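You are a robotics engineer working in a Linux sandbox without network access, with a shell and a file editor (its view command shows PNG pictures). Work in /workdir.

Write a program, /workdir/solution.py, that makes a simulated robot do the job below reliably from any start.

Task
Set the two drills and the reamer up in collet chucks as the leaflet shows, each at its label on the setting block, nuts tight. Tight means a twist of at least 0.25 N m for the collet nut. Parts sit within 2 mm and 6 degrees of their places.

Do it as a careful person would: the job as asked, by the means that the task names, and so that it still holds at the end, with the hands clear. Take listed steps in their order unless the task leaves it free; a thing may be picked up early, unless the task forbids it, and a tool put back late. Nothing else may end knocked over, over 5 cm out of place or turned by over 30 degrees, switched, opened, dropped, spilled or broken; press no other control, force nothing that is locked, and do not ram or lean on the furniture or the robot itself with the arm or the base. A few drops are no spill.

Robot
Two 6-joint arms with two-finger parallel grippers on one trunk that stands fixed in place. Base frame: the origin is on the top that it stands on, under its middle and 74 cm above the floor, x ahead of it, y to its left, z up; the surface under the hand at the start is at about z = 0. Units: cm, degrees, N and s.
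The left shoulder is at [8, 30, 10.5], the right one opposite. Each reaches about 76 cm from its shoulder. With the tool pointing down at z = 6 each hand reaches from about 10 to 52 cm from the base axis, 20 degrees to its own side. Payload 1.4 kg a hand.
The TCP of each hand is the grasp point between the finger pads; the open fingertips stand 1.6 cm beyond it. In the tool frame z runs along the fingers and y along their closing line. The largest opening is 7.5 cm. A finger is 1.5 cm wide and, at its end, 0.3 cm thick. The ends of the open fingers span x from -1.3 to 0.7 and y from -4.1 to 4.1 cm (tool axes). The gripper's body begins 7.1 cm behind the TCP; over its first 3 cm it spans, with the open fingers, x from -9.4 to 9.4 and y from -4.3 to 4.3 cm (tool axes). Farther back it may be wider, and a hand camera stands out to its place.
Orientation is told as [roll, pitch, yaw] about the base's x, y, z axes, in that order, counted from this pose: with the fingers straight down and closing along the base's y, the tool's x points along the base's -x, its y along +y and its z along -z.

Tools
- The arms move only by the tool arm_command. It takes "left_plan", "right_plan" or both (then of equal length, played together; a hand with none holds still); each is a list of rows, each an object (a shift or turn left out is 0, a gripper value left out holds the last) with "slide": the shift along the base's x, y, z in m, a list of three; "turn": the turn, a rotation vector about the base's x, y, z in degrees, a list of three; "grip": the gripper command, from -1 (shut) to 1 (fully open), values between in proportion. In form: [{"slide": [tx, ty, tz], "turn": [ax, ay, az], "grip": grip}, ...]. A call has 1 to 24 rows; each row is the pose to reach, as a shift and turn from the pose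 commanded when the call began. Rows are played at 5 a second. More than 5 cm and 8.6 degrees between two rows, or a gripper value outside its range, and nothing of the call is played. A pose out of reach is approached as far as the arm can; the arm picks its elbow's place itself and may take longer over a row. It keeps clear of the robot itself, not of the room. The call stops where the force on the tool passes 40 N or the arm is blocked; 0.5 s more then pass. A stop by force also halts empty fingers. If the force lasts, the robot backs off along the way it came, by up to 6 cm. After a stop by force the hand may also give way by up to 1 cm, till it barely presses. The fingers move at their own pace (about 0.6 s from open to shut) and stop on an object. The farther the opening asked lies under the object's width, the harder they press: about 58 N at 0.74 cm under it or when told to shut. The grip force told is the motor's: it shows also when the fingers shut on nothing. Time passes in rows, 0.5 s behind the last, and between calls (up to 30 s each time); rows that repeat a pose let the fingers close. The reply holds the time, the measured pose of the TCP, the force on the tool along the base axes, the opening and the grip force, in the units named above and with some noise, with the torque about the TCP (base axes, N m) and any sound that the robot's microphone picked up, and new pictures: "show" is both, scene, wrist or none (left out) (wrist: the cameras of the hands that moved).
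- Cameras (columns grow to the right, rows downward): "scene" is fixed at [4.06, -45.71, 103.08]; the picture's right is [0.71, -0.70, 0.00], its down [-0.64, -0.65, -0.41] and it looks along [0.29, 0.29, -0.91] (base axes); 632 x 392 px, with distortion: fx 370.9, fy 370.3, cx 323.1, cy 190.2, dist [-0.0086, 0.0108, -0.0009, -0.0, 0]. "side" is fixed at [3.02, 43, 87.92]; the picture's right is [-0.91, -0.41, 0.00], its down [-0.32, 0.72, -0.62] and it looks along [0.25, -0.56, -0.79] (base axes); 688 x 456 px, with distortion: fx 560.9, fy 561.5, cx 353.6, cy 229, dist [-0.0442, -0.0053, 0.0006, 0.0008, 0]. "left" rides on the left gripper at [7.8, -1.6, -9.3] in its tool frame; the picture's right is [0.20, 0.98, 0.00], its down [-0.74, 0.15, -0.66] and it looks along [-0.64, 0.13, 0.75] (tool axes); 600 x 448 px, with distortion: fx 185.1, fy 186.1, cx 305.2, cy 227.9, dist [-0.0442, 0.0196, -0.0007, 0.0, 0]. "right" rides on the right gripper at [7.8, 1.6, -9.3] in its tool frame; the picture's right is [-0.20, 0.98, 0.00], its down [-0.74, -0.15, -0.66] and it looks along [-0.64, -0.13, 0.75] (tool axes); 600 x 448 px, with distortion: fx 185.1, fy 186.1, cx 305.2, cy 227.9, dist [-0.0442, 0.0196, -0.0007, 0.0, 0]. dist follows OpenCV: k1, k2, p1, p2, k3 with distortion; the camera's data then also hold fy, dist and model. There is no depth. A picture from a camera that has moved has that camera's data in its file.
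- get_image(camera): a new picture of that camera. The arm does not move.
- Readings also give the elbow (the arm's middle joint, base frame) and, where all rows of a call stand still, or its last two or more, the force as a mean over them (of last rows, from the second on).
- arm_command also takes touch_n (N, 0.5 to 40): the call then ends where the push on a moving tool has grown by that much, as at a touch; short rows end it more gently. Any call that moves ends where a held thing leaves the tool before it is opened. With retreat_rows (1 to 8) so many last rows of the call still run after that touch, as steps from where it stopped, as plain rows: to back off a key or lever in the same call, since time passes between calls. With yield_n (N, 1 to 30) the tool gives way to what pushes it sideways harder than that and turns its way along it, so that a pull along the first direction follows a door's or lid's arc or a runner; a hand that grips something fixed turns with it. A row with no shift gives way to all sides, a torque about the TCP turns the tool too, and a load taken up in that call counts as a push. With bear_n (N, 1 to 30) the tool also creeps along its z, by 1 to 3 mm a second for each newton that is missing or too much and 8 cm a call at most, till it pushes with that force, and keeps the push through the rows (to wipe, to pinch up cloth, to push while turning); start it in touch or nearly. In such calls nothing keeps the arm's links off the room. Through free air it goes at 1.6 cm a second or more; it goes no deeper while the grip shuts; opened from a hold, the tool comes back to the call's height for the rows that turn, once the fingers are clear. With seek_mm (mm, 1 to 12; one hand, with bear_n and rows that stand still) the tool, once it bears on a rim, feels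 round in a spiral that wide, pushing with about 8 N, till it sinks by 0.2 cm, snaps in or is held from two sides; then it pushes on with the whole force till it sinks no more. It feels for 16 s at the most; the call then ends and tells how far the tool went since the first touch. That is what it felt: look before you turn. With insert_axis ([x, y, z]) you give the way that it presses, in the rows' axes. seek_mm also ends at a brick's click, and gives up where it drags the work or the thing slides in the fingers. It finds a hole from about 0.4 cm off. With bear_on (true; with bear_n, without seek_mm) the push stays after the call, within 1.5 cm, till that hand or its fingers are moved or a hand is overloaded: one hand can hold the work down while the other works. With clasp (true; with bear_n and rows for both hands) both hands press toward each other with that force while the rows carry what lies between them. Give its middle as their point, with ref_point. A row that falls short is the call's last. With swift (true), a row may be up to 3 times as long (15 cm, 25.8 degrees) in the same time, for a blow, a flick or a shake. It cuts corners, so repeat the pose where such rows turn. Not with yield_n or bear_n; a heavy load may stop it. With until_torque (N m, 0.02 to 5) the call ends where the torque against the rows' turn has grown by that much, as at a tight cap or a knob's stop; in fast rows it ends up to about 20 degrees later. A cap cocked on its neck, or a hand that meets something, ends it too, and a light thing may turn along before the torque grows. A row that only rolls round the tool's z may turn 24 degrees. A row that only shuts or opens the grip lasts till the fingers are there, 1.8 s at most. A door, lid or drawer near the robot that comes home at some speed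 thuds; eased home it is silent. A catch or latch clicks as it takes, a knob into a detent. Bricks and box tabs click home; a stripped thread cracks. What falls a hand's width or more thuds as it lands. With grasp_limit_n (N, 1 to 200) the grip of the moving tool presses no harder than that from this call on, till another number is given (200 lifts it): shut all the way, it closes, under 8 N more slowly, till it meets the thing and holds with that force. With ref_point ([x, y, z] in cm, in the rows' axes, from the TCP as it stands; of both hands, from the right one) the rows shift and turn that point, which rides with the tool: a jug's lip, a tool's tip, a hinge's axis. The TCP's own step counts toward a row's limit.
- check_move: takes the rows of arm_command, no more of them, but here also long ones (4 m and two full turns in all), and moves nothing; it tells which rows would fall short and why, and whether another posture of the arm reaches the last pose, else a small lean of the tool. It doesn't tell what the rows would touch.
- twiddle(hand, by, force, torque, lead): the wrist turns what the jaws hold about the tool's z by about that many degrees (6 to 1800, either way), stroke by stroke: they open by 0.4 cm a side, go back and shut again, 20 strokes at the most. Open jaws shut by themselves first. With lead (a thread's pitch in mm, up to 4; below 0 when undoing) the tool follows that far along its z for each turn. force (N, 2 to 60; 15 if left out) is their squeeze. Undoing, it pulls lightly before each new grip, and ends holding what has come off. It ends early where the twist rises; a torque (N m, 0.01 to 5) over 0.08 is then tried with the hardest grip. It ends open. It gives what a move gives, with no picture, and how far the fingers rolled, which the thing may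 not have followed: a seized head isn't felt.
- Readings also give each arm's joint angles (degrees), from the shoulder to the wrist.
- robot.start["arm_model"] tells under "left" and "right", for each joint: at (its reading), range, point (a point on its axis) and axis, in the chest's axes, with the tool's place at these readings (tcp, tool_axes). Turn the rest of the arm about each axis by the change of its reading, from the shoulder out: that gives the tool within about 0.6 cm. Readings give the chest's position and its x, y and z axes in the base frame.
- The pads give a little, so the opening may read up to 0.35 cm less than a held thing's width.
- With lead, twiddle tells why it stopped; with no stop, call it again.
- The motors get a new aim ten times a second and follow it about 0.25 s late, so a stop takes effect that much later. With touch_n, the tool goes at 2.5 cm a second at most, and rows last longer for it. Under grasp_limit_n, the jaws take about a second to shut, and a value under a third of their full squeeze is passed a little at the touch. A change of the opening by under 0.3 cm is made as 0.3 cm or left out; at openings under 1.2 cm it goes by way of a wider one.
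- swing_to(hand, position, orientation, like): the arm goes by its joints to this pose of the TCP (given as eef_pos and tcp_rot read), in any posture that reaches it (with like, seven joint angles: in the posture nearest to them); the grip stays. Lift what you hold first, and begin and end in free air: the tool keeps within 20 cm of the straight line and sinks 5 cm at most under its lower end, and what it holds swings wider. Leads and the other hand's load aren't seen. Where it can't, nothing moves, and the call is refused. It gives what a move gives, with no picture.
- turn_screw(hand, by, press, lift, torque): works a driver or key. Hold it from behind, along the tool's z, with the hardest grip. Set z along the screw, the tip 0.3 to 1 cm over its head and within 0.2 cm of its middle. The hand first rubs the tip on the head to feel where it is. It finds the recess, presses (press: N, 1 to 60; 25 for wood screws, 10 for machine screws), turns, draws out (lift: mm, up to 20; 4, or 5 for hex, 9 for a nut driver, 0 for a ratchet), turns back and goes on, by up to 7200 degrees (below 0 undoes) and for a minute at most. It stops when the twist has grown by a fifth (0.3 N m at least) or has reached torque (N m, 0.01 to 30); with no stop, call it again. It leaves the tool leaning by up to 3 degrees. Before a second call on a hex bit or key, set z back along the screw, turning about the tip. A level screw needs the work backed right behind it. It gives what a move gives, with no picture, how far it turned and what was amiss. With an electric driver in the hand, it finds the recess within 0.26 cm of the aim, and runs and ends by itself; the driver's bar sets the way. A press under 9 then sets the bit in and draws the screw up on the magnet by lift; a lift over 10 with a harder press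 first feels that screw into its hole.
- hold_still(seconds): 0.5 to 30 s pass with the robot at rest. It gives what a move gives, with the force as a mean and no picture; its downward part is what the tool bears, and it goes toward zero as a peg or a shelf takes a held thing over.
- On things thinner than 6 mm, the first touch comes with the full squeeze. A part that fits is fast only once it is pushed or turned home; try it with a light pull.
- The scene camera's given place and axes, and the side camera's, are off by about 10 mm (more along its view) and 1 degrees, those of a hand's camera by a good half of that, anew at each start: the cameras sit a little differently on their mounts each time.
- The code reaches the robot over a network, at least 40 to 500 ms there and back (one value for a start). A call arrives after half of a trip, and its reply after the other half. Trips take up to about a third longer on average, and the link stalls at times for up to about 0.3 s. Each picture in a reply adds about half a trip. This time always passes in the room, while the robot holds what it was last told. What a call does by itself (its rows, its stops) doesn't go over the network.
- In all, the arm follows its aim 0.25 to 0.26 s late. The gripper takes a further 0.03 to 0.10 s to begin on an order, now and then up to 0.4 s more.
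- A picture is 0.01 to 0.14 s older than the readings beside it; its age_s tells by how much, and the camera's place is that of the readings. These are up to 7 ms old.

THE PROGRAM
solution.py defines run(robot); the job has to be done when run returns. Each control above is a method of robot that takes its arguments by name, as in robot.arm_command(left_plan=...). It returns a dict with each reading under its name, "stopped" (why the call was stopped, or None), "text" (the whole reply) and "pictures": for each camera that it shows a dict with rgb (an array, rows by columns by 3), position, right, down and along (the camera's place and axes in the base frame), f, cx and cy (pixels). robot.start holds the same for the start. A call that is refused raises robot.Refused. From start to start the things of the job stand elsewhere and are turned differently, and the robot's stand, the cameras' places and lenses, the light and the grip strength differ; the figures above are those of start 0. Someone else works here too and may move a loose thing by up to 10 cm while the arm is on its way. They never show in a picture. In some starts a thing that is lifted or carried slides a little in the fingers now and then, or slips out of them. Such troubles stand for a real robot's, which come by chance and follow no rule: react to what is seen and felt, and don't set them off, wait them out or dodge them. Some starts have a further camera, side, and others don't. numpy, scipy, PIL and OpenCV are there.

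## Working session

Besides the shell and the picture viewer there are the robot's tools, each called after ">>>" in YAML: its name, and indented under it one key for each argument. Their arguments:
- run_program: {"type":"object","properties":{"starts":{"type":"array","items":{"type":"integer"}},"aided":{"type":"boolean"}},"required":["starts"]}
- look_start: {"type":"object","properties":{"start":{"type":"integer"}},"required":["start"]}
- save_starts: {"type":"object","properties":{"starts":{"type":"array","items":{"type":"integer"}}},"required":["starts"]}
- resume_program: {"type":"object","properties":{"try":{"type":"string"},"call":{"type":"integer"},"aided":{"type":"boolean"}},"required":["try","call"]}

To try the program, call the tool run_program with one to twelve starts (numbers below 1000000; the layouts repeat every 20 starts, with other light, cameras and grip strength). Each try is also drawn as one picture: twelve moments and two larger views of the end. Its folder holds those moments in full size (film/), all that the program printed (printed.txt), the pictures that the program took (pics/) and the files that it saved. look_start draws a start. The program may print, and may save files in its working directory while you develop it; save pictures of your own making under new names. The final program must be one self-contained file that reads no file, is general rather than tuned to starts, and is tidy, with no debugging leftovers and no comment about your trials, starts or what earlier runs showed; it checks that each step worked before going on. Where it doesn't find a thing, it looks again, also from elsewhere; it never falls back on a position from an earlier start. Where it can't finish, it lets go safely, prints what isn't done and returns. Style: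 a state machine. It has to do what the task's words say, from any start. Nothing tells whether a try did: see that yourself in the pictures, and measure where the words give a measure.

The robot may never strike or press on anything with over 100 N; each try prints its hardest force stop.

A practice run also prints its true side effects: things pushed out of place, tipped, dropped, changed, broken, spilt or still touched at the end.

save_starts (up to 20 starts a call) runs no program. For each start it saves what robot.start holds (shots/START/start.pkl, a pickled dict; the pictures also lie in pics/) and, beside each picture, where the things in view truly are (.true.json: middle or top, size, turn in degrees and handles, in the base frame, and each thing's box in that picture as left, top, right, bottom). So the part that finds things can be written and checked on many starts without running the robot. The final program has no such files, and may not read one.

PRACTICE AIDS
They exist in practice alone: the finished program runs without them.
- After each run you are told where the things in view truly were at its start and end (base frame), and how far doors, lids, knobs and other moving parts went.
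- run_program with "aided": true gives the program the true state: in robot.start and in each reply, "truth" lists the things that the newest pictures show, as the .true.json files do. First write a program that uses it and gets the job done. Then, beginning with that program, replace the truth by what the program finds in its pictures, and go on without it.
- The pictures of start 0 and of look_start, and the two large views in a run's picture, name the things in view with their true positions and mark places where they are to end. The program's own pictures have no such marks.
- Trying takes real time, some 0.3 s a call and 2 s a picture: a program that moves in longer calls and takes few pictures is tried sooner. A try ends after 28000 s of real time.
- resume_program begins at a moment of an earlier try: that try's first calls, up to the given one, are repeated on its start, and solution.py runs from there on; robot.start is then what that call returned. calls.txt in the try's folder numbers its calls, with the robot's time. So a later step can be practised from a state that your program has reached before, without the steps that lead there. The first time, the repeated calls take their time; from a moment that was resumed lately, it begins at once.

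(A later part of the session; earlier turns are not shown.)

```bash
cd /workdir && cat src/50* src/60* 
```

```text
# ---------------------------------------------------------------- the robot in its cell

class Setback(Exception):
    """A step did not go as it should."""


def camera_pose(picture):
    axes = np.array([picture['right'], picture['down'], picture['along']], float).T
    left, _, right = np.linalg.svd(axes)
    return Pose(picture['position'], left @ right)


def link_balls(tool, places):
    """Centres of balls that cover an arm's links, from the shoulder to the gripper's body."""
    stops = [*places[1:5], tool @ vec(-4.4, 0, -11)]
    return np.vstack([np.linspace(a, b, n, endpoint=False) for a, b, n in zip(stops, stops[1:], (7, 7, 2, 2))])


def near_rays(eye, points, centres, radius):
    """Which lines of sight pass within a radius of any of the centres."""
    sights, centres = points - eye, np.atleast_2d(centres) - eye
    lengths = (sights ** 2).sum(1)[:, None]
    dots = sights @ centres.T
    share = np.clip(dots / lengths, 0, 1)
    return ((centres ** 2).sum(1) - 2 * share * dots + share ** 2 * lengths < radius ** 2).any(1)


class Arm:
    """One arm: its readings, where its hand truly is, and its commands in true poses."""
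    LINK_RADIUS = 4.6

    def __init__(self, cell, name):
        self.cell, self.name, self.side = cell, name, SIDES[name]
        self.linkage = Linkage(cell.kalman, self.side)
        self.hand = Thing(cell.kalman, 'hand', HandShape(self.side), Pose(), np.zeros(6), self.linkage)
        self.read(cell.robot.start)
        mount = self.reading.inverse @ camera_pose(cell.robot.start['pictures'][name])
        self.camera = Camera(cell.kalman, name, mount, spread_of((0.45, 0.45, 0.6), 0.45), self.linkage)
        self.aim, self.held = self.reading, None

    @property
    def pose(self):
        return self.linkage.pose

    @property
    def width(self):
        return self.hand.shape.width

    @property
    def balls(self):
        return link_balls(self.pose, self.linkage.places)

    def read(self, reply):
        roll, pitch, yaw = reply[self.name + '_tcp_rot']
        self.reading = Pose(reply[self.name + '_eef_pos'], about(Z, yaw) @ about(Y, pitch) @ about(X, roll) @ DOWN)
        self.hand.shape.width = reply[self.name + '_width']
        self.force = np.array(reply.get(self.name + '_mean force', reply[self.name + '_contact_force']), float)
        self.torque = np.array(reply[self.name + '_wrist_torque'], float)
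        q = joints_for(self.side, self.reading)
        self.linkage.move_to(np.delete(reply[self.name + '_joint angles'], 2) if q is None else q)

    def play(self, postures, opening=None, gain=1.0, **options):
        """Run through joint postures, one a row, making up for this share of the arm's present lag."""
        for start in range(0, len(postures), 24):
            base, rows = self.aim.toward(self.reading, gain), []
            for q in postures[start:start + 24]:
                self.aim = chain(self.side, q)[0]
                rows.append({'slide': ((self.aim.p - base.p) / 100).tolist(),
                             'turn': (rotation_vector(self.aim.R @ base.R.T) / DEG).tolist()})
                if opening is not None:
                    rows[-1]['grip'] = float(np.clip(opening / 3.75 - 1, -1, 1))
            last = start + 24 >= len(postures)
            given = {key: value for key, value in options.items() if last or key != 'show'}
            reply = self.cell.take(self.cell.robot.arm_command(**{self.name + '_plan': rows}, **given))
            if reply['stopped']:
                self.aim = self.reading
                break
        if self.held and not self.held.hold.fits(self.width):
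            raise Setback(f'the {self.held.name} has slipped out of the fingers')
        return reply

    def postures(self, poses):
        postures = [self.linkage.joints_for(pose) for pose in poses]
        if any(slack(q) < -1 for q in postures):
            raise Setback(f'the {self.name} arm cannot reach along its way')
        return postures

    def glide(self, goal, step=2.5, rests=2, **options):
        """Go straight to a pose."""
        distance, degrees = self.pose.gap(goal)
        count = int(max(distance / step, degrees / 6)) + 1
        poses = [self.pose.toward(goal, (i + 1) / count) for i in range(count)]
        return self.play(self.postures(poses + [goal] * rests), **options)

    def grip(self, opening, **options):
        return self.play([self.linkage.q] * 3, opening, **options)


class Cell:
    """The robot, the things around it, and all that is known about where they are."""

    def __init__(self, robot):
        self.robot, self.kalman, self.things = robot, Filter(), []
        self.arms = [Arm(self, name) for name in SIDES]
        self.left, self.right = self.arms
        self.cameras = {arm.name: arm.camera for arm in self.arms}
        for name, picture in robot.start['pictures'].items():
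            if name not in self.cameras:
                self.cameras[name] = Camera(self.kalman, name, camera_pose(picture), spread_of((0.9, 0.9, 1.3), 0.7))
        self.add('stand', ROBOT_STAND, Pose(), np.zeros(6))
        self.views = {}
        self.take(robot.start)

    def take(self, reply):
        for arm in self.arms:
            if arm.name + '_eef_pos' in reply:
                arm.read(reply)
        self.views = {name: View(self.cameras[name], picture, self.posture)
                      for name, picture in (reply.get('pictures') or {}).items()}
        return reply

    def picture(self, name):
        if name not in self.views:
            self.take(self.robot.get_image(camera=name))
        return self.views[name]

    @property
    def posture(self):
        return [(arm.linkage.q, arm.width) for arm in self.arms]

    def recall(self, views):
        """Go through earlier pictures, each with the arms as they stood for it."""
        now = self.posture
        for view in [*views, None]:
            for arm, (q, width) in zip(self.arms, view.posture if view else now):
                arm.linkage.move_to(q)
                arm.hand.shape.width = width
            if view:
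                yield view

    def add(self, name, shape, pose, deviations):
        self.things.append(Thing(self.kalman, name, shape, pose, deviations))
        return self.things[-1]

    def hidden(self, camera, points, but=()):
        """Which points of the base frame the camera cannot see for hands, arms and things."""
        eye, hidden = camera.pose.p, np.zeros(len(points), bool)
        for arm in self.arms:
            own = camera is arm.camera
            if not own:
                hidden |= near_rays(eye, points, [*arm.balls, arm.camera.pose.p], Arm.LINK_RADIUS + 1)
            near = near_rays(eye, points, arm.pose @ vec(-4, 0, -8), 15)
            if arm.hand not in but and near.any():
                hidden[near] |= arm.hand.shape.hides(arm.pose.local(eye), arm.pose.local(points[near]),
                                                     0.12 if own else 1.5)
        return hidden | self.behind_things(eye, points, but)

    def behind_things(self, eye, points, but=()):
        hidden = np.zeros(len(points), bool)
        for thing in self.things:
            if thing not in but:
                pose = thing.pose
                near = near_rays(eye, points, pose @ thing.shape.centre, thing.shape.reach)
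                for solid in thing.shape.solids if near.any() else ():
                    hidden[near] |= solid.hides(pose.local(eye), pose.local(points[near]), -0.03)
        return hidden

    def align(self, view, thing):
        """Lay a thing's outline over a picture. Gives the fit and the means to accept it."""
        camera = view.camera
        jacobian = np.linalg.solve(thing.pose.twists(), thing.jacobian() - camera.jacobian())
        spread = self.kalman.spread(jacobian)

        def hidden(pose, points):
            covered = self.hidden(camera, camera.pose @ pose @ points, [thing])
            for solid in thing.shape.solids:
                covered |= solid.hides(pose.local(np.zeros(3)), points, -0.07)
            return covered

        fit = Aligner(view, thing.shape, camera.pose.inverse @ thing.pose, spread, hidden).run()
        return fit, lambda: self.kalman.absorb(jacobian, spread, fit)

    def measure(self, view, thing, least=0.5):
        """Improve the belief by a thing's look in a picture; None if it is not seen there."""
        fit, accept = self.align(view, thing)
        if fit is None or fit.support < least or fit.length < 25:
            return None
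        accept()
        return fit

    def track(self, view, thing, leeway, least, spins=(0,)):
        """Measure a thing that may have moved by about the leeway and turned by one of the spins."""
        steady = thing.placement, self.kalman.covariance.copy()
        options = [(max(merit(self.align(view, thing)[0]) + 0.08, least), *steady)]
        self.kalman.loosen(thing.slot, leeway)
        for spin in spins:
            thing.placement = steady[0] @ Pose(R=about(Z, spin))
            options.append((merit(self.align(view, thing)[0]), thing.placement, self.kalman.covariance))
        _, thing.placement, self.kalman.covariance = max(options, key=lambda option: option[0])
        return self.measure(view, thing, least)


# ---------------------------------------------------------------- moving without touching

def facing_out(side, heading, radius, height, tilt=0.0, roll=0.0):
    """A tool pose at a bearing and distance from an arm's foot, leaning outward by so much."""
    R = about(Z, heading)
    return Pose(foot(side) + R @ vec(radius, 0, height), R @ about(Y, -tilt) @ about(Z, roll) @ DOWN)


class Room:
    """What one arm has to keep clear of, as a cloud of points."""

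    def __init__(self, arm, but=(), alone=False):
        self.arm, self.load = arm, arm.held
        other, = (each for each in arm.cell.arms if each is not arm)
        clouds = [thing.pose @ thing.shape.cloud for thing in arm.cell.things
                  if thing not in but and thing is not arm.held]
        balls = np.vstack([other.balls, other.pose @ other.hand.shape.BALLS])[:0 if alone else None]
        self.points = np.vstack([balls, *clouds])
        self.radii = np.where(np.arange(len(self.points)) < len(balls), Arm.LINK_RADIUS + 2, 0)
        self.tree = cKDTree(self.points)

    def hand_gap(self, tool, width):
        """Least distance from the gripper to anything; the fingertips may come closer to the bench."""
        shape = self.arm.hand.shape
        near = self.tree.query_ball_point(tool @ vec(-1, 0, -8), 17)
        gaps = shape.gaps(tool.local(self.points[near]), width) - self.radii[near]
        tips, rest = (tool.p[2] + (corners @ tool.R[2]).min() for corners in shape.extremes(width))
        return min(gaps.min(initial=5), 3 * tips, rest)

    def load_gap(self, shape, pose):
        near = self.tree.query_ball_point(pose @ shape.centre, shape.reach + 4)
        points = pose.local(self.points[near])
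        gaps = np.min([solid.distance(points) for solid in shape.solids], 0) - self.radii[near]
        return min(gaps.min(initial=5), (shape.corners @ pose.R[2]).min() + pose.p[2])

    def link_gap(self, tool, places):
        balls = link_balls(tool, places)[5:]
        distance, nearest = self.tree.query(balls)
        return min((distance - self.radii[nearest]).min(), balls[:, 2].min()) - Arm.LINK_RADIUS + 1

    def own_gap(self, tool, places, width):
        """Least distance from the gripper to its own arm's foot and upper arm."""
        corners = tool @ np.vstack(self.arm.hand.shape.extremes(width))
        return min(off_line(corners, places[0], places[0] + 8 * Z) - 6.2, off_line(corners, *places[1:3]) - 3.8)

    def gap(self, q, width):
        tool, places, _ = self.arm.linkage.solve(q)
        load = self.load_gap(self.load.shape, tool @ self.load.placement) if self.load else 5
        return min(self.hand_gap(tool, width), self.link_gap(tool, places), self.own_gap(tool, places, width), load)

    def sweep(self, a, b):
        """Postures from one to another, a row apart."""
        poses = [chain(self.arm.side, a + (b - a) * share)[0] for share in np.linspace(0, 1, 7)]
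        gaps = np.array([p.gap(q) for p, q in zip(poses, poses[1:])]).max(0) * 6
        count = int(max(gaps[0] / 3.6, gaps[1] / 7.0, np.abs(b - a).max() / 9)) + 1
        return [a + (b - a) * (i + 1) / count for i in range(count)]

    def route(self, goal, width):
        """Postures that lead to a goal with room to spare, or None."""
        start, rng = self.arm.linkage.q, np.random.default_rng(1)
        ends = [(chain(self.arm.side, q)[0], self.gap(q, width)) for q in (start, goal)]
        known = {}

        def roomy(q):
            tool = chain(self.arm.side, q)[0]
            need = min(2.2, *(gap - 0.25 + 0.12 * (tool.gap(end) @ vec(1, 0.15)) for end, gap in ends))
            return slack(q) > -1 and self.gap(q, width) >= need

        def free(a, b):
            key = (*a, *b)
            if key not in known:
                rows = np.array([a, *self.sweep(a, b)])
                known[key] = all(map(roomy, rows[1:])) and all(map(roomy, (rows[1:] + rows[:-1]) / 2))
            return known[key]

        def raised(q):
            tool = chain(self.arm.side, q)[0]
            backed = [joints_for(self.arm.side, tool.shifted(way * 4)) for way in (Z, -tool.axis)]
            return [q] + [np.clip(q + vec(0, -lift, 0, 0, 0, 0), JOINT_MIN + 3, None) for lift in (7, 15, 28)] + \
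                [each for each in backed if slack(each) > 0] + [vec(q[0], -25, 100, 70, 90, q[5])]

        ways = [[start, a, b, goal] for a in raised(start) for b in raised(goal)]
        ways.sort(key=lambda way: sum(np.linalg.norm((a - b) * (1, 1.5, 1, 0.5, 0.4, 0.3)) for a, b in zip(way, way[1:])))
        for _ in range(60):
            a, b = (raised(q)[rng.integers(4)] + rng.normal(0, 1, 6) * (10, 8, 10, 10, 15, 25) for q in (start, goal))
            ways.append([start, a, vec(a[0], -25, 100, 70, 90, a[5]), vec(b[0], -25, 100, 70, 90, b[5]), b, goal])
        for way in ways:
            legs = [(a, b) for a, b in zip(way, way[1:]) if np.abs(a - b).max() > 1e-6]
            if all(slack(q) > -1 for q in way[1:]) and all(free(a, b) for a, b in legs):
                return [q for a, b in legs for q in self.sweep(a, b)] or [goal]
        return None


def travel(arm, goal, opening=None, **options):
    """Take the hand through free air to a pose."""
    q = arm.linkage.joints_for(goal)
    rows = Room(arm).route(q, max(arm.width, opening or 0)) if slack(q) > -1 else None
    if rows is None:
        raise Setback(f'no free way for the {arm.name} arm')
    before = [arm.linkage.q, *rows][-2]
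    reply = arm.play([*rows[:-1], before + (q - before) * 0.7, q, q], opening, **options)
    if reply['stopped']:
        raise Setback(f'the {arm.name} arm was stopped on its way: {reply["stopped"]}')


def park(arm):
    goal = facing_out(arm.side, arm.side * 70, 19, 19, 8)
    if arm.pose.gap(goal)[0] > 3:
        travel(arm, goal, 7.5)
```

```bash
cd /workdir && cat src/70* src/75*
```

```text
# ---------------------------------------------------------------- keeping track of things

class Part(Thing):
    """A chuck, collet, tool or nut."""

    def __init__(self, kalman, kind):
        super().__init__(kalman, kind.name, kind.shape, Pose(), np.zeros(6))
        self.kind = kind
        self.hold = None       # how the fingers have it
        self.station = None    # the label at which it has been set in
        self.tight = False

    @property
    def spins(self):
        """The turns about its axis that a picture from afar does not tell apart."""
        return range(0, 180, 26) if self.shape is CHUCK else (0,)


@dataclass
class Seat:
    """Where a part is to be set down: in the block, in a chuck, or for a while on the bench."""
    placement: Pose
    entry: float = 0.5
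    spins: range = range(0, 360, 15)
    carrier: Thing = None
    station: int = None

    def pose(self, spin=0, lift=0.0):
        pose = self.carrier.pose @ self.placement if self.carrier else self.placement
        return Pose(pose.p + Z * lift, pose.R @ about(Z, spin))


class Chart:
    """The block, the stands and the parts, as far as they have been found."""

    def __init__(self, cell):
        self.cell = cell
        self.fixed = {}
        self.parts = [Part(cell.kalman, kind) for step in STEPS for kind in step]

    @property
    def block(self):
        return self.fixed.get(BLOCK)

    @property
    def loose(self):
        return [part for part in self.parts if part.station is None and part in self.cell.things]

    @property
    def missing(self):
        return [part for part in self.parts if part not in self.cell.things]

    def stack(self, station):
        """The parts set in at a label, from the chuck upward."""
        return [part for part in self.parts if part.station == station and station is not None]

    def seats(self, kind):
        """The empty seats that are ready for a part of this kind."""
        seats = []
        for station in range(3):
            stack = self.stack(station)
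            if self.block and len(stack) < len(STEPS) and STEPS[len(stack)][station] is kind:
                socket = Pose(((station - 1) * SOCKET_PITCH, 0, BLOCK_TOP - SHANK))
                seats.append(Seat(Pose(Z * kind.seat), kind.entry, carrier=stack[0], station=station) if stack else
                             Seat(socket, kind.entry, range(0, 360, 180), self.block, station))
        return sorted(seats, key=lambda seat: seat.pose().p[1])

    def holes(self, shape):
        """Where a part of this shape may stand in a stand."""
        stand = self.fixed.get(CHUCK_STAND if shape is CHUCK else TOOL_STAND)
        holes = CHUCK_HOLES if shape is CHUCK else TOOL_HOLES if shape in TOOLS else COLLET_HOLES
        return [stand.pose @ hole for hole in holes] if stand and shape is not NUT else []

    def ground(self, points):
        """The height of whatever stands on the bench at these points."""
        heights = np.zeros(len(points))
        for thing in self.cell.things:
            for solid in thing.shape.solids if thing.shape is not LEAFLET else ():
                heights = np.maximum(heights, Solid(thing.pose @ solid.corners).tops(points * (1, 1, 0)))
        return heights

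    def admit(self, part, pose):
        """Enter a part at a found pose; an upright one stands in a hole or on the bench."""
        hole = next((hole for hole in self.holes(part.shape) if norm((hole - pose.p)[:2]) < 1.6), None)
        if pose.axis[2] > 0.99 and (hole is not None or pose.p[2] < 0.5):
            tilt = 2 if part.shape is CHUCK or part.shape in TOOLS else 0.2
            part.put(Pose(pose.p * (1, 1, 0) if hole is None else hole, pose.R),
                     doubt(part.shape, pose.R, (0.5, 0.5, 0.03), (tilt, tilt, 0), 12))
        else:
            flat = abs((pose @ part.shape.corners)[:, 2].min()) < 0.25 and any(
                abs(pose.axis[2] - rest.pose.axis[2]) < 0.03 for rest in RESTS[part.shape])
            rise, tilt = (0.12, 2) if flat else (0.4, 8)
            part.put(pose, doubt(part.shape, pose.R, (0.5, 0.5, rise), (tilt, tilt, 8), 12))
        if part not in self.cell.things:
            self.cell.things.append(part)

    def settle(self, part, seat):
        """Enter a part as standing in a seat."""
        pose = Pose(seat.pose().p, turning(part.pose.axis, seat.pose().axis) @ part.pose.R)
        placement = seat.carrier.pose.inverse @ pose
        part.put(placement, doubt(part.shape, placement.R, (0.08, 0.08, 0.03), 0.5, 2), seat.carrier)
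        part.station = seat.station

    def forget(self, thing):
        if thing in self.cell.things:
            self.cell.things.remove(thing)
        if thing in self.parts:
            thing.put(thing.pose, np.zeros(6))
            thing.station, thing.tight = None, False
        else:
            del self.fixed[thing.shape]

    def bearings(self, view):
        """Correct the camera's place by the fingers and by the large things in its picture."""
        for arm in self.cell.arms:
            if view.camera is arm.camera:
                self.cell.measure(view, arm.hand, 0.55)
        for thing in sorted(self.fixed.values(), key=lambda thing: norm(thing.centre - view.camera.pose.p)):
            if thing.shape is not LEAFLET:
                self.cell.measure(view, thing, 0.55)
        return view

    def look(self, arm):
        return self.bearings(self.cell.picture(arm.name))

    def resemblance(self, view, part):
        """How well the colours in a picture agree with a part being where it is believed to be."""
        return likeness([Sight(self.cell, view, [part])], part.shape, part.pose.R, part.pose.p[None])[0]

    def recognise(self, view, part):
        """Whether a close picture shows a loose part at about its place, which it then corrects."""
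        leeway = doubt(part.shape, part.pose.R, (0.8, 0.8, 0.05), (2, 2, 6), 8)
        fit = self.cell.track(view, part, leeway, 0.3, part.spins)
        return bool(fit) and fit.support + self.resemblance(view, part) > 0.7


# ---------------------------------------------------------------- finding things in the pictures

def within_reach(places):
    return places[np.min([np.linalg.norm(places - foot(side), axis=1) for side in SIDES.values()], 0) < 64]


BENCH = within_reach(grid((2, 68), (-74, 54), 0.6))
WIDE_BENCH = grid((14, 74), (-68, 40), 1.2)
FIXTURES = {LEAFLET: 'leaflet', TOOL_STAND: 'tool stand', CHUCK_STAND: 'chuck stand'}


class Scout:
    """One search: the pictures taken for it, and the leads that came to nothing."""

    def __init__(self, chart, lost_at=None):
        self.chart, self.cell, self.lost_at = chart, chart.cell, lost_at
        self.views, self.refuted = [], []
        self.places = within_reach(grid((4, 62), (-70, 50), 2))
        self.coverage = np.zeros(len(self.places))
        self.looks = 0

    def add(self, view):
        self.views = [*self.views[-11:], self.chart.bearings(view)]
        told = Sight(self.cell, view).read(self.places + Z, np.zeros((1, 3)), np.array([CLEAR]))[:, 0, 1]
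        self.coverage += told ** 3

    def sights(self, but=(), last=12):
        return [Sight(self.cell, self.chart.bearings(view), but) for view in self.cell.recall(self.views[-last:])]

    def next_spot(self):
        """The part of the bench most worth a further look."""
        self.looks += 1
        want = np.exp(-1.5 * self.coverage) * (self.chart.ground(self.places) < 1)
        if self.lost_at is not None:
            want *= np.exp(-np.linalg.norm((self.places - self.lost_at)[:, :2], axis=1) / 12)
        gaps = np.linalg.norm(self.places[:, None] - self.places, axis=2)
        best = (np.exp(-(gaps / 8) ** 2) @ want).argmax()
        self.coverage += 0.5 * np.exp(-(gaps[best] / 10) ** 2)
        return self.places[best]

    def find_fixtures(self):
        cell, fixed = self.cell, self.chart.fixed
        if BLOCK not in fixed:
            found = [(*best, view) for view in cell.recall(self.views)
                     for best in search([Sight(cell, view)], BLOCK, BENCH)]
            score, pose, view = max(found, key=lambda item: item[0], default=(0, None, None))
            if score < 0.45:
                return
            fixed[BLOCK] = cell.add('block', BLOCK, pose, spread_of((1.5, 1.5, 0.02), (0.02, 0.02, 3)))
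            self.views.insert(0, self.views.pop(self.views.index(view)))
        for shape, name in FIXTURES.items():
            for score, pose in search(self.sights(), shape, WIDE_BENCH) if shape not in fixed else ():
                if score > 0.5:
                    fixed[shape] = cell.add(name, shape, pose, spread_of((0.8, 0.8, 0.02), (0.02, 0.02, 3)))

    def review(self):
        """Forget the stands and loose parts whose places the pictures show to be empty."""
        stands = [thing for thing in self.chart.fixed.values() if thing.shape in (TOOL_STAND, CHUCK_STAND)]
        for thing in stands + self.chart.loose:
            sights = [Sight(self.cell, view, [thing]) for view in self.cell.recall(self.views[-4:])]
            if likeness(sights, thing.shape, thing.pose.R, thing.pose.p + grid((-1, 1), (-1, 1), 0.5)).max() < -0.15:
                self.chart.forget(thing)

    def find_tools(self):
        """Tell the tools in their stand apart by their colours."""
        parts = [part for part in self.chart.missing if part.shape in TOOLS]
        holes = [hole for hole in self.chart.holes(TOOLS[0])
                 if all(norm(part.pose.p - hole) > 1 for part in self.chart.loose)]
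        if parts and holes:
            sights = self.sights()
            scores = np.array([likeness(sights, part.shape, np.eye(3), np.array(holes)) for part in parts])
            for i, j in zip(*linear_sum_assignment(-scores)):
                if scores[i, j] > 0.1:
                    self.chart.admit(parts[i], Pose(holes[j]))

    def find_parts(self):
        """Enter the parts that plainly stand upright. Gives the best lead on another: the part and a place."""
        leads = []
        self.find_tools()
        for kind in dict.fromkeys(part.kind for part in self.chart.missing):
            parts = [part for part in self.chart.missing if part.kind is kind]
            places = BENCH
            for shape, place in self.refuted:
                places = places[(np.linalg.norm((places - place)[:, :2], axis=1) > 3) | (shape is not kind.shape)]
            for part, (score, pose) in zip(parts, search(self.sights(), kind.shape, places, len(parts))):
                if score > kind.least and pose.axis[2] > 0.99 and self.lost_at is None:
                    self.chart.admit(part, pose)
                elif score > kind.least * max(0.8 - 0.08 * self.looks, 0.3):
                    leads.append((score / kind.least, part, pose @ kind.shape.centre))
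        return max(leads, key=lambda lead: lead[0])[1:] if leads else None

    def guesses(self, sights, shape, place):
        """The likeliest poses of a shape near a place: at rest on the bench, in a hole, or propped up."""
        cells = grid((-12, 12), (-12, 12), 0.25)
        ground = self.chart.ground(cells + place).reshape(97, 97)
        shifts = grid((-3.2, 3.2), (-3.2, 3.2), 0.4)
        turns = [(about(Z, yaw) @ rest.pose.R, 0.0) for rest in RESTS[shape]
                 for yaw in range(0, rest.yaws.stop, max(rest.yaws.step // 2, 1))]
        if ground[16:-16, 16:-16].any():
            turns += [(turning(Z, way), 0.08) for way in sphere(1500 if shape in TOOLS else 300)
                      if shape not in TOOLS or way[0] > 0 and abs(way[2]) < 0.8]
        found = [(likeness(sights, shape, np.eye(3), hole[None])[0] + 0.05, Pose(hole))
                 for hole in self.chart.holes(shape) if norm((hole - place)[:2]) < 5]
        for R, handicap in turns:
            cloud = (shape.cloud[::len(shape.cloud) // 150 + 1] - shape.centre) @ R.T
            at = np.rint((shifts[:, None, :2] + cloud[:, :2] + 12) / 0.25).astype(int)
            heights = (ground[at[..., 1], at[..., 0]] - cloud[:, 2]).max(1)
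            places = place * (1, 1, 0) + shifts + np.outer(heights, Z) - R @ shape.centre
            scores = likeness(sights, shape, R, places)
            found.append((scores.max() - handicap, Pose(places[scores.argmax()], R)))
        chosen = []
        for score, pose in sorted(found, key=lambda item: -item[0]):
            if len(chosen) < 6 and all(angle(pose.axis, other.axis) > 14 for _, other in chosen):
                chosen.append((score, pose))
        return chosen

    def examine(self, part, place):
        """Make out a part's pose near a place in the last two pictures; False if it is not there."""
        cell, chart = self.cell, self.chart
        trials = []
        for score, pose in self.guesses(self.sights(last=2), part.shape, place):
            for spin in part.spins:
                trials.append([score, pose @ Pose(R=about(Z, spin))])
        for view in cell.recall(self.views[-2:]):
            for trial in trials:
                chart.admit(part, trial[1])
                trial[0] += merit(cell.align(view, part)[0]) / 2
        score, pose = max(trials, key=lambda trial: trial[0])
        chart.admit(part, pose)
        fits = [cell.measure(view, part, 0.3) for view in cell.recall(self.views[-2:])]
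        if score < 0.8 or not any(fits):
            chart.forget(part)
            self.refuted.append((part.shape, place))
            return False
        for seat in chart.seats(part.kind):
            if norm(part.pose.p - seat.pose().p) < 0.6 and angle(part.pose.axis, Z) < 6:
                chart.settle(part, seat)
        return True
```

```bash
cd /workdir && cat src/80*
```

```text
# ---------------------------------------------------------------- choosing how to take and place a part

PITCHES = (8, 15, 25, 35, 45, 53, 60, 75, 90, 105, 118, 128, 140, 155, 170, -15, -35, -50, -60, -75, -90, -110, -130)
STAND_OFF, LEAST_GAP = 5.5, 0.3
STROKE_OPENING = NUT_HOLD.width + 1.2


@cache
def adjusted(shape, hold, pitch, hand):
    """A hold, moved along the part until the fingers miss the rest of it; None if they never do."""
    for rise in (0, 0.3, 0.6, 0.9):
        moved = replace(hold, height=hold.height + rise)
        clouds = [moved.grasp(azimuth, pitch).local(shape.cloud) for azimuth in (0, 45, 90)]
        if hand.gaps(np.vstack(clouds), hold.opening - (1.2 if hold.width < 4.3 else 0.8)).min() > 0.28:
            return moved
    return None


def backed(tool, distance):
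    return tool.shifted(-tool.axis * distance)


def crowding(room, tools, width):
    """A cost for how near some tool poses bring an arm to other things."""
    gap = min(room.gap(room.arm.linkage.joints_for(tool), width) for tool in tools)
    return np.inf if gap < LEAST_GAP else max(0.7 / gap - 0.35, 0)


def cheapest(options):
    """Of (first cost, functions for further costs, item), the least total cost and its item."""
    best = np.inf, None
    for cost, further, item in sorted(options, key=lambda option: option[0]):
        for each in further:
            cost += each() if cost < best[0] else 0
        if cost < best[0]:
            best = cost, item
    return best


@dataclass
class Transfer:
    """One arm takes a part with a grasp and sets it down in a seat."""
    arm: Arm
    part: Part
    hold: Hold
    grasp: Pose
    seat: Seat
    spin: float = 0.0

    def taking(self):
        return self.part.pose @ self.grasp

    def placing(self, lift):
        return self.seat.pose(self.spin, lift) @ self.part.placement.inverse

    def misfit(self):
        """How far the part is beside its seat, how far above it, and how much it leans."""
        seat, pose = self.seat.pose(self.spin), self.part.pose
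        return norm((pose.p - seat.p)[:2]), (pose.p - seat.p)[2], angle(pose.axis, seat.axis)


class Planner:
    """Chooses arms, grasps, resting places and viewpoints, shunning the tool poses that have failed."""

    def __init__(self, chart):
        self.chart, self.cell = chart, chart.cell
        self.shunned = []

    def strain(self, arm, tools):
        """A cost for how near some tool poses bring an arm to its limits."""
        postures = [arm.linkage.joints_for(tool) for tool in tools]
        least = min(map(slack, postures))
        if least < 2.5:
            return np.inf
        shun = sum(2 * np.exp(-norm(np.divide(tools[0].gap(other), (4, 25))) ** 2) for other in self.shunned)
        return 3 / least + 0.5 * (postures[0][5] / 100) ** 2 + 0.5 * ((postures[0][4] - 90) / 50) ** 2 + shun

    def lift_for(self, kind, pose):
        """How far a part has to rise to be free of its hole and of the bench."""
        if any(norm(hole - pose.p) < 1 for hole in self.chart.holes(kind.shape)):
            return 5.2 if kind is CHUCK_KIND else 4.2
        return 2.5

    def grasps(self, shape, hold, pose, hand):
        """The grasps that come from above, each no deeper than the bench allows."""
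        first = bearing(-pose.R[2]) if abs(pose.axis[2]) < 0.95 else 0
        tips = hand.extremes(hold.opening)[0]
        for azimuth, pitch in itertools.product(first + np.arange(0, 360, 15), PITCHES):
            tool = pose @ hold.grasp(azimuth, pitch)
            if tool.axis[2] < -0.45 and abs(tool.R[2, 1]) < 0.55:
                depth = round(hold.depth + max(0.15 - (tool @ tips)[:, 2].min(), 0) / -tool.axis[2], 1)
                fitted = depth < 1.55 and adjusted(shape, replace(hold, depth=depth), pitch, hand)
                if fitted:
                    yield fitted, azimuth, pitch

    def placing(self, room, seat, grasp, hold):
        """The least cost of setting down a part that is grasped so, and the spin for it."""
        options = []
        for spin in seat.spins:
            low, high = (seat.pose(spin, lift) @ grasp for lift in (0, seat.entry + 1.5))
            tools = [low, high, backed(low, 3.5)]
            options.append((self.strain(room.arm, tools), [partial(crowding, room, tools, hold.opening)], spin))
        return cheapest(options)

    def room_at(self, arm, part, seat):
        return Room(arm, [part, *self.chart.stack(seat.station)], alone=True)

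    def direct(self, part, pose, seat):
        """The least cost of bringing a part from a pose to a seat in one go, and the way to do it."""
        kind, options = part.kind, []
        lift = self.lift_for(kind, pose)

        @cache
        def placing(room, hold, azimuth, pitch):
            return self.placing(room, seat, hold.grasp(azimuth, pitch), hold)[0]

        for arm in self.cell.arms:
            here, there = Room(arm, [part], alone=True), self.room_at(arm, part, seat)
            for basic in kind.holds[:1] if seat.carrier else kind.holds:
                for hold, azimuth, pitch in self.grasps(kind.shape, basic, pose, arm.hand.shape):
                    grasp = hold.grasp(azimuth, pitch)
                    tool = pose @ grasp
                    tools = [tool, backed(tool, 2.5), backed(tool, STAND_OFF), tool.shifted(Z * lift)]
                    slant = abs(pitch - 10) if seat.carrier else angle(tool.axis, -Z)
                    cost = self.strain(arm, tools) + min(slant / 35, 1.5) ** 2 + abs(tool.R[2, 1]) * (pose.axis[2] < 0.9)
                    further = (partial(placing, there, hold, azimuth if len(seat.spins) < 3 else 0, pitch),
                               partial(crowding, here, tools, hold.opening))
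                    options.append((cost, further, Transfer(arm, part, hold, grasp, seat)))
        return cheapest(options)

    def free_spots(self, part, near):
        """Some free spots in the middle of the bench, the roomiest and nearest first."""
        spots = grid((18, 44), (-50, 26), 4)
        free = np.minimum(Room(self.cell.right, [part], alone=True).tree.query(spots + 2 * Z)[0], 11)
        order = np.argsort(np.linalg.norm(spots - near, axis=1) / 8 - free)
        chosen = []
        for spot in spots[order][free[order] > 6.5]:
            if len(chosen) < 6 and all(norm(spot - other) > 9 for other in chosen):
                chosen.append(spot)
        return chosen

    def rests(self, part, leans=(0,)):
        """Seats on the bench: upright, then lying, with the upper end raised by each of the leans."""
        shape = part.shape
        spots = self.free_spots(part, (part.centre + self.chart.block.centre) / 2)
        if shape not in TOOLS:
            yield from (Seat(Pose(spot)) for spot in spots)
        lying = next(rest.pose.R for rest in RESTS[shape] if abs(rest.pose.axis[2]) < 0.5)
        for lean, spot, heading in itertools.product(leans, spots, range(0, 360, 45)):
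            R = about(Z, heading) @ about(X, -lean) @ lying
            reach = shape.corners @ R.T
            yield Seat(Pose(spot - (R @ shape.centre) * (1, 1, 0) - Z * reach[:, 2].min(), R))

    def relay(self, part, seats):
        """A first leg to a rest from which the part can be brought to one of the seats."""
        best = np.inf, None
        for rest in self.rests(part):
            second = min(self.direct(part, rest.pose(spin), seat)[0] for seat in seats for spin in [0])
            if second < best[0]:
                first, transfer = self.direct(part, part.pose, rest)
                best = min(best, (first + second, transfer), key=lambda option: option[0])
                if best[0] < 4.5:
                    break
        return best[1]

    def transfer(self, kind):
        """The next move toward setting in a part of this kind, or None."""
        seats, parts = self.chart.seats(kind), [part for part in self.chart.loose if part.kind is kind]
        for seat in seats:
            _, transfer = cheapest((cost, (), transfer) for cost, transfer in
                                   (self.direct(part, part.pose, seat) for part in parts))
            if transfer:
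                return transfer
        return next(filter(None, (self.relay(part, seats[:1]) for part in parts)), None)

    def spin(self, move):
        """The best spin in which to set down the part as it now lies in the fingers, or None."""
        room = self.room_at(move.arm, move.part, move.seat)
        room.load = None
        return self.placing(room, move.seat, move.part.placement.inverse, move.hold)[1]

    def aside(self, move):
        """A move that puts the part in hand down on the bench, or None."""
        moves = (replace(move, seat=rest) for rest in self.rests(move.part, (0, 15, 30, 45, 60, 90)))
        return next((each for each in moves if self.spin(each) is not None), None)

    def stroke(self, nut):
        """The arm, the pitch and the first and last azimuth of the widest stroke for turning a nut."""
        options = []
        for arm in self.cell.arms:
            room = Room(arm, self.chart.stack(nut.station), alone=True)
            azimuths = bearing(nut.centre - foot(arm.side)) + np.arange(-100, 101, 10)
            for pitch in (0, 8, 15, 25, 35, 45):
                span = []
                for azimuth in azimuths:
                    tool = Pose(nut.pose.p) @ NUT_HOLD.grasp(azimuth, pitch)
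                    tools = [tool.shifted(Z * 0.3), tool.shifted(-0.7 * Z)]
                    free = self.strain(arm, tools) < 1.6 and crowding(room, tools, STROKE_OPENING) < 0.6
                    span = span[-15:] + [azimuth] if free else []
                    if len(span) > 3:
                        options.append((len(span) - pitch / 6, arm, pitch, span[-1], span[0]))
        return max(options, key=lambda option: option[0])[1:] if options else None

    def vantage(self, point, distance, eyes):
        """An arm and a tool pose from which to see a point, unlike the earlier eyes if that can be."""
        around = point + ring(2, 0.5, 6)[:, :3]
        options = []

        def covered(eye):
            return 3 * self.cell.behind_things(eye, around).mean()

        for arm in self.cell.arms:
            room = Room(arm, alone=True)
            for azimuth, pitch, more in itertools.product(range(0, 360, 20), (0, 15, 30, 45, 60), (0, 4, 10, 20)):
                tool = Pose(point) @ Hold(0, distance + more, 0).grasp(azimuth, pitch)
                eye = tool @ arm.camera.placement.p
                alike = sum(max(1 - angle(eye - point, other - point) / 45, 0) for other in eyes)
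                cost = self.strain(arm, [tool]) + 3 * alike + pitch / 40 + more / 8 if tool.p[2] > 11.5 else np.inf
                options.append((cost, [partial(covered, eye), partial(crowding, room, [tool], 7.5)], (arm, tool)))
        return cheapest(options)[1]
```

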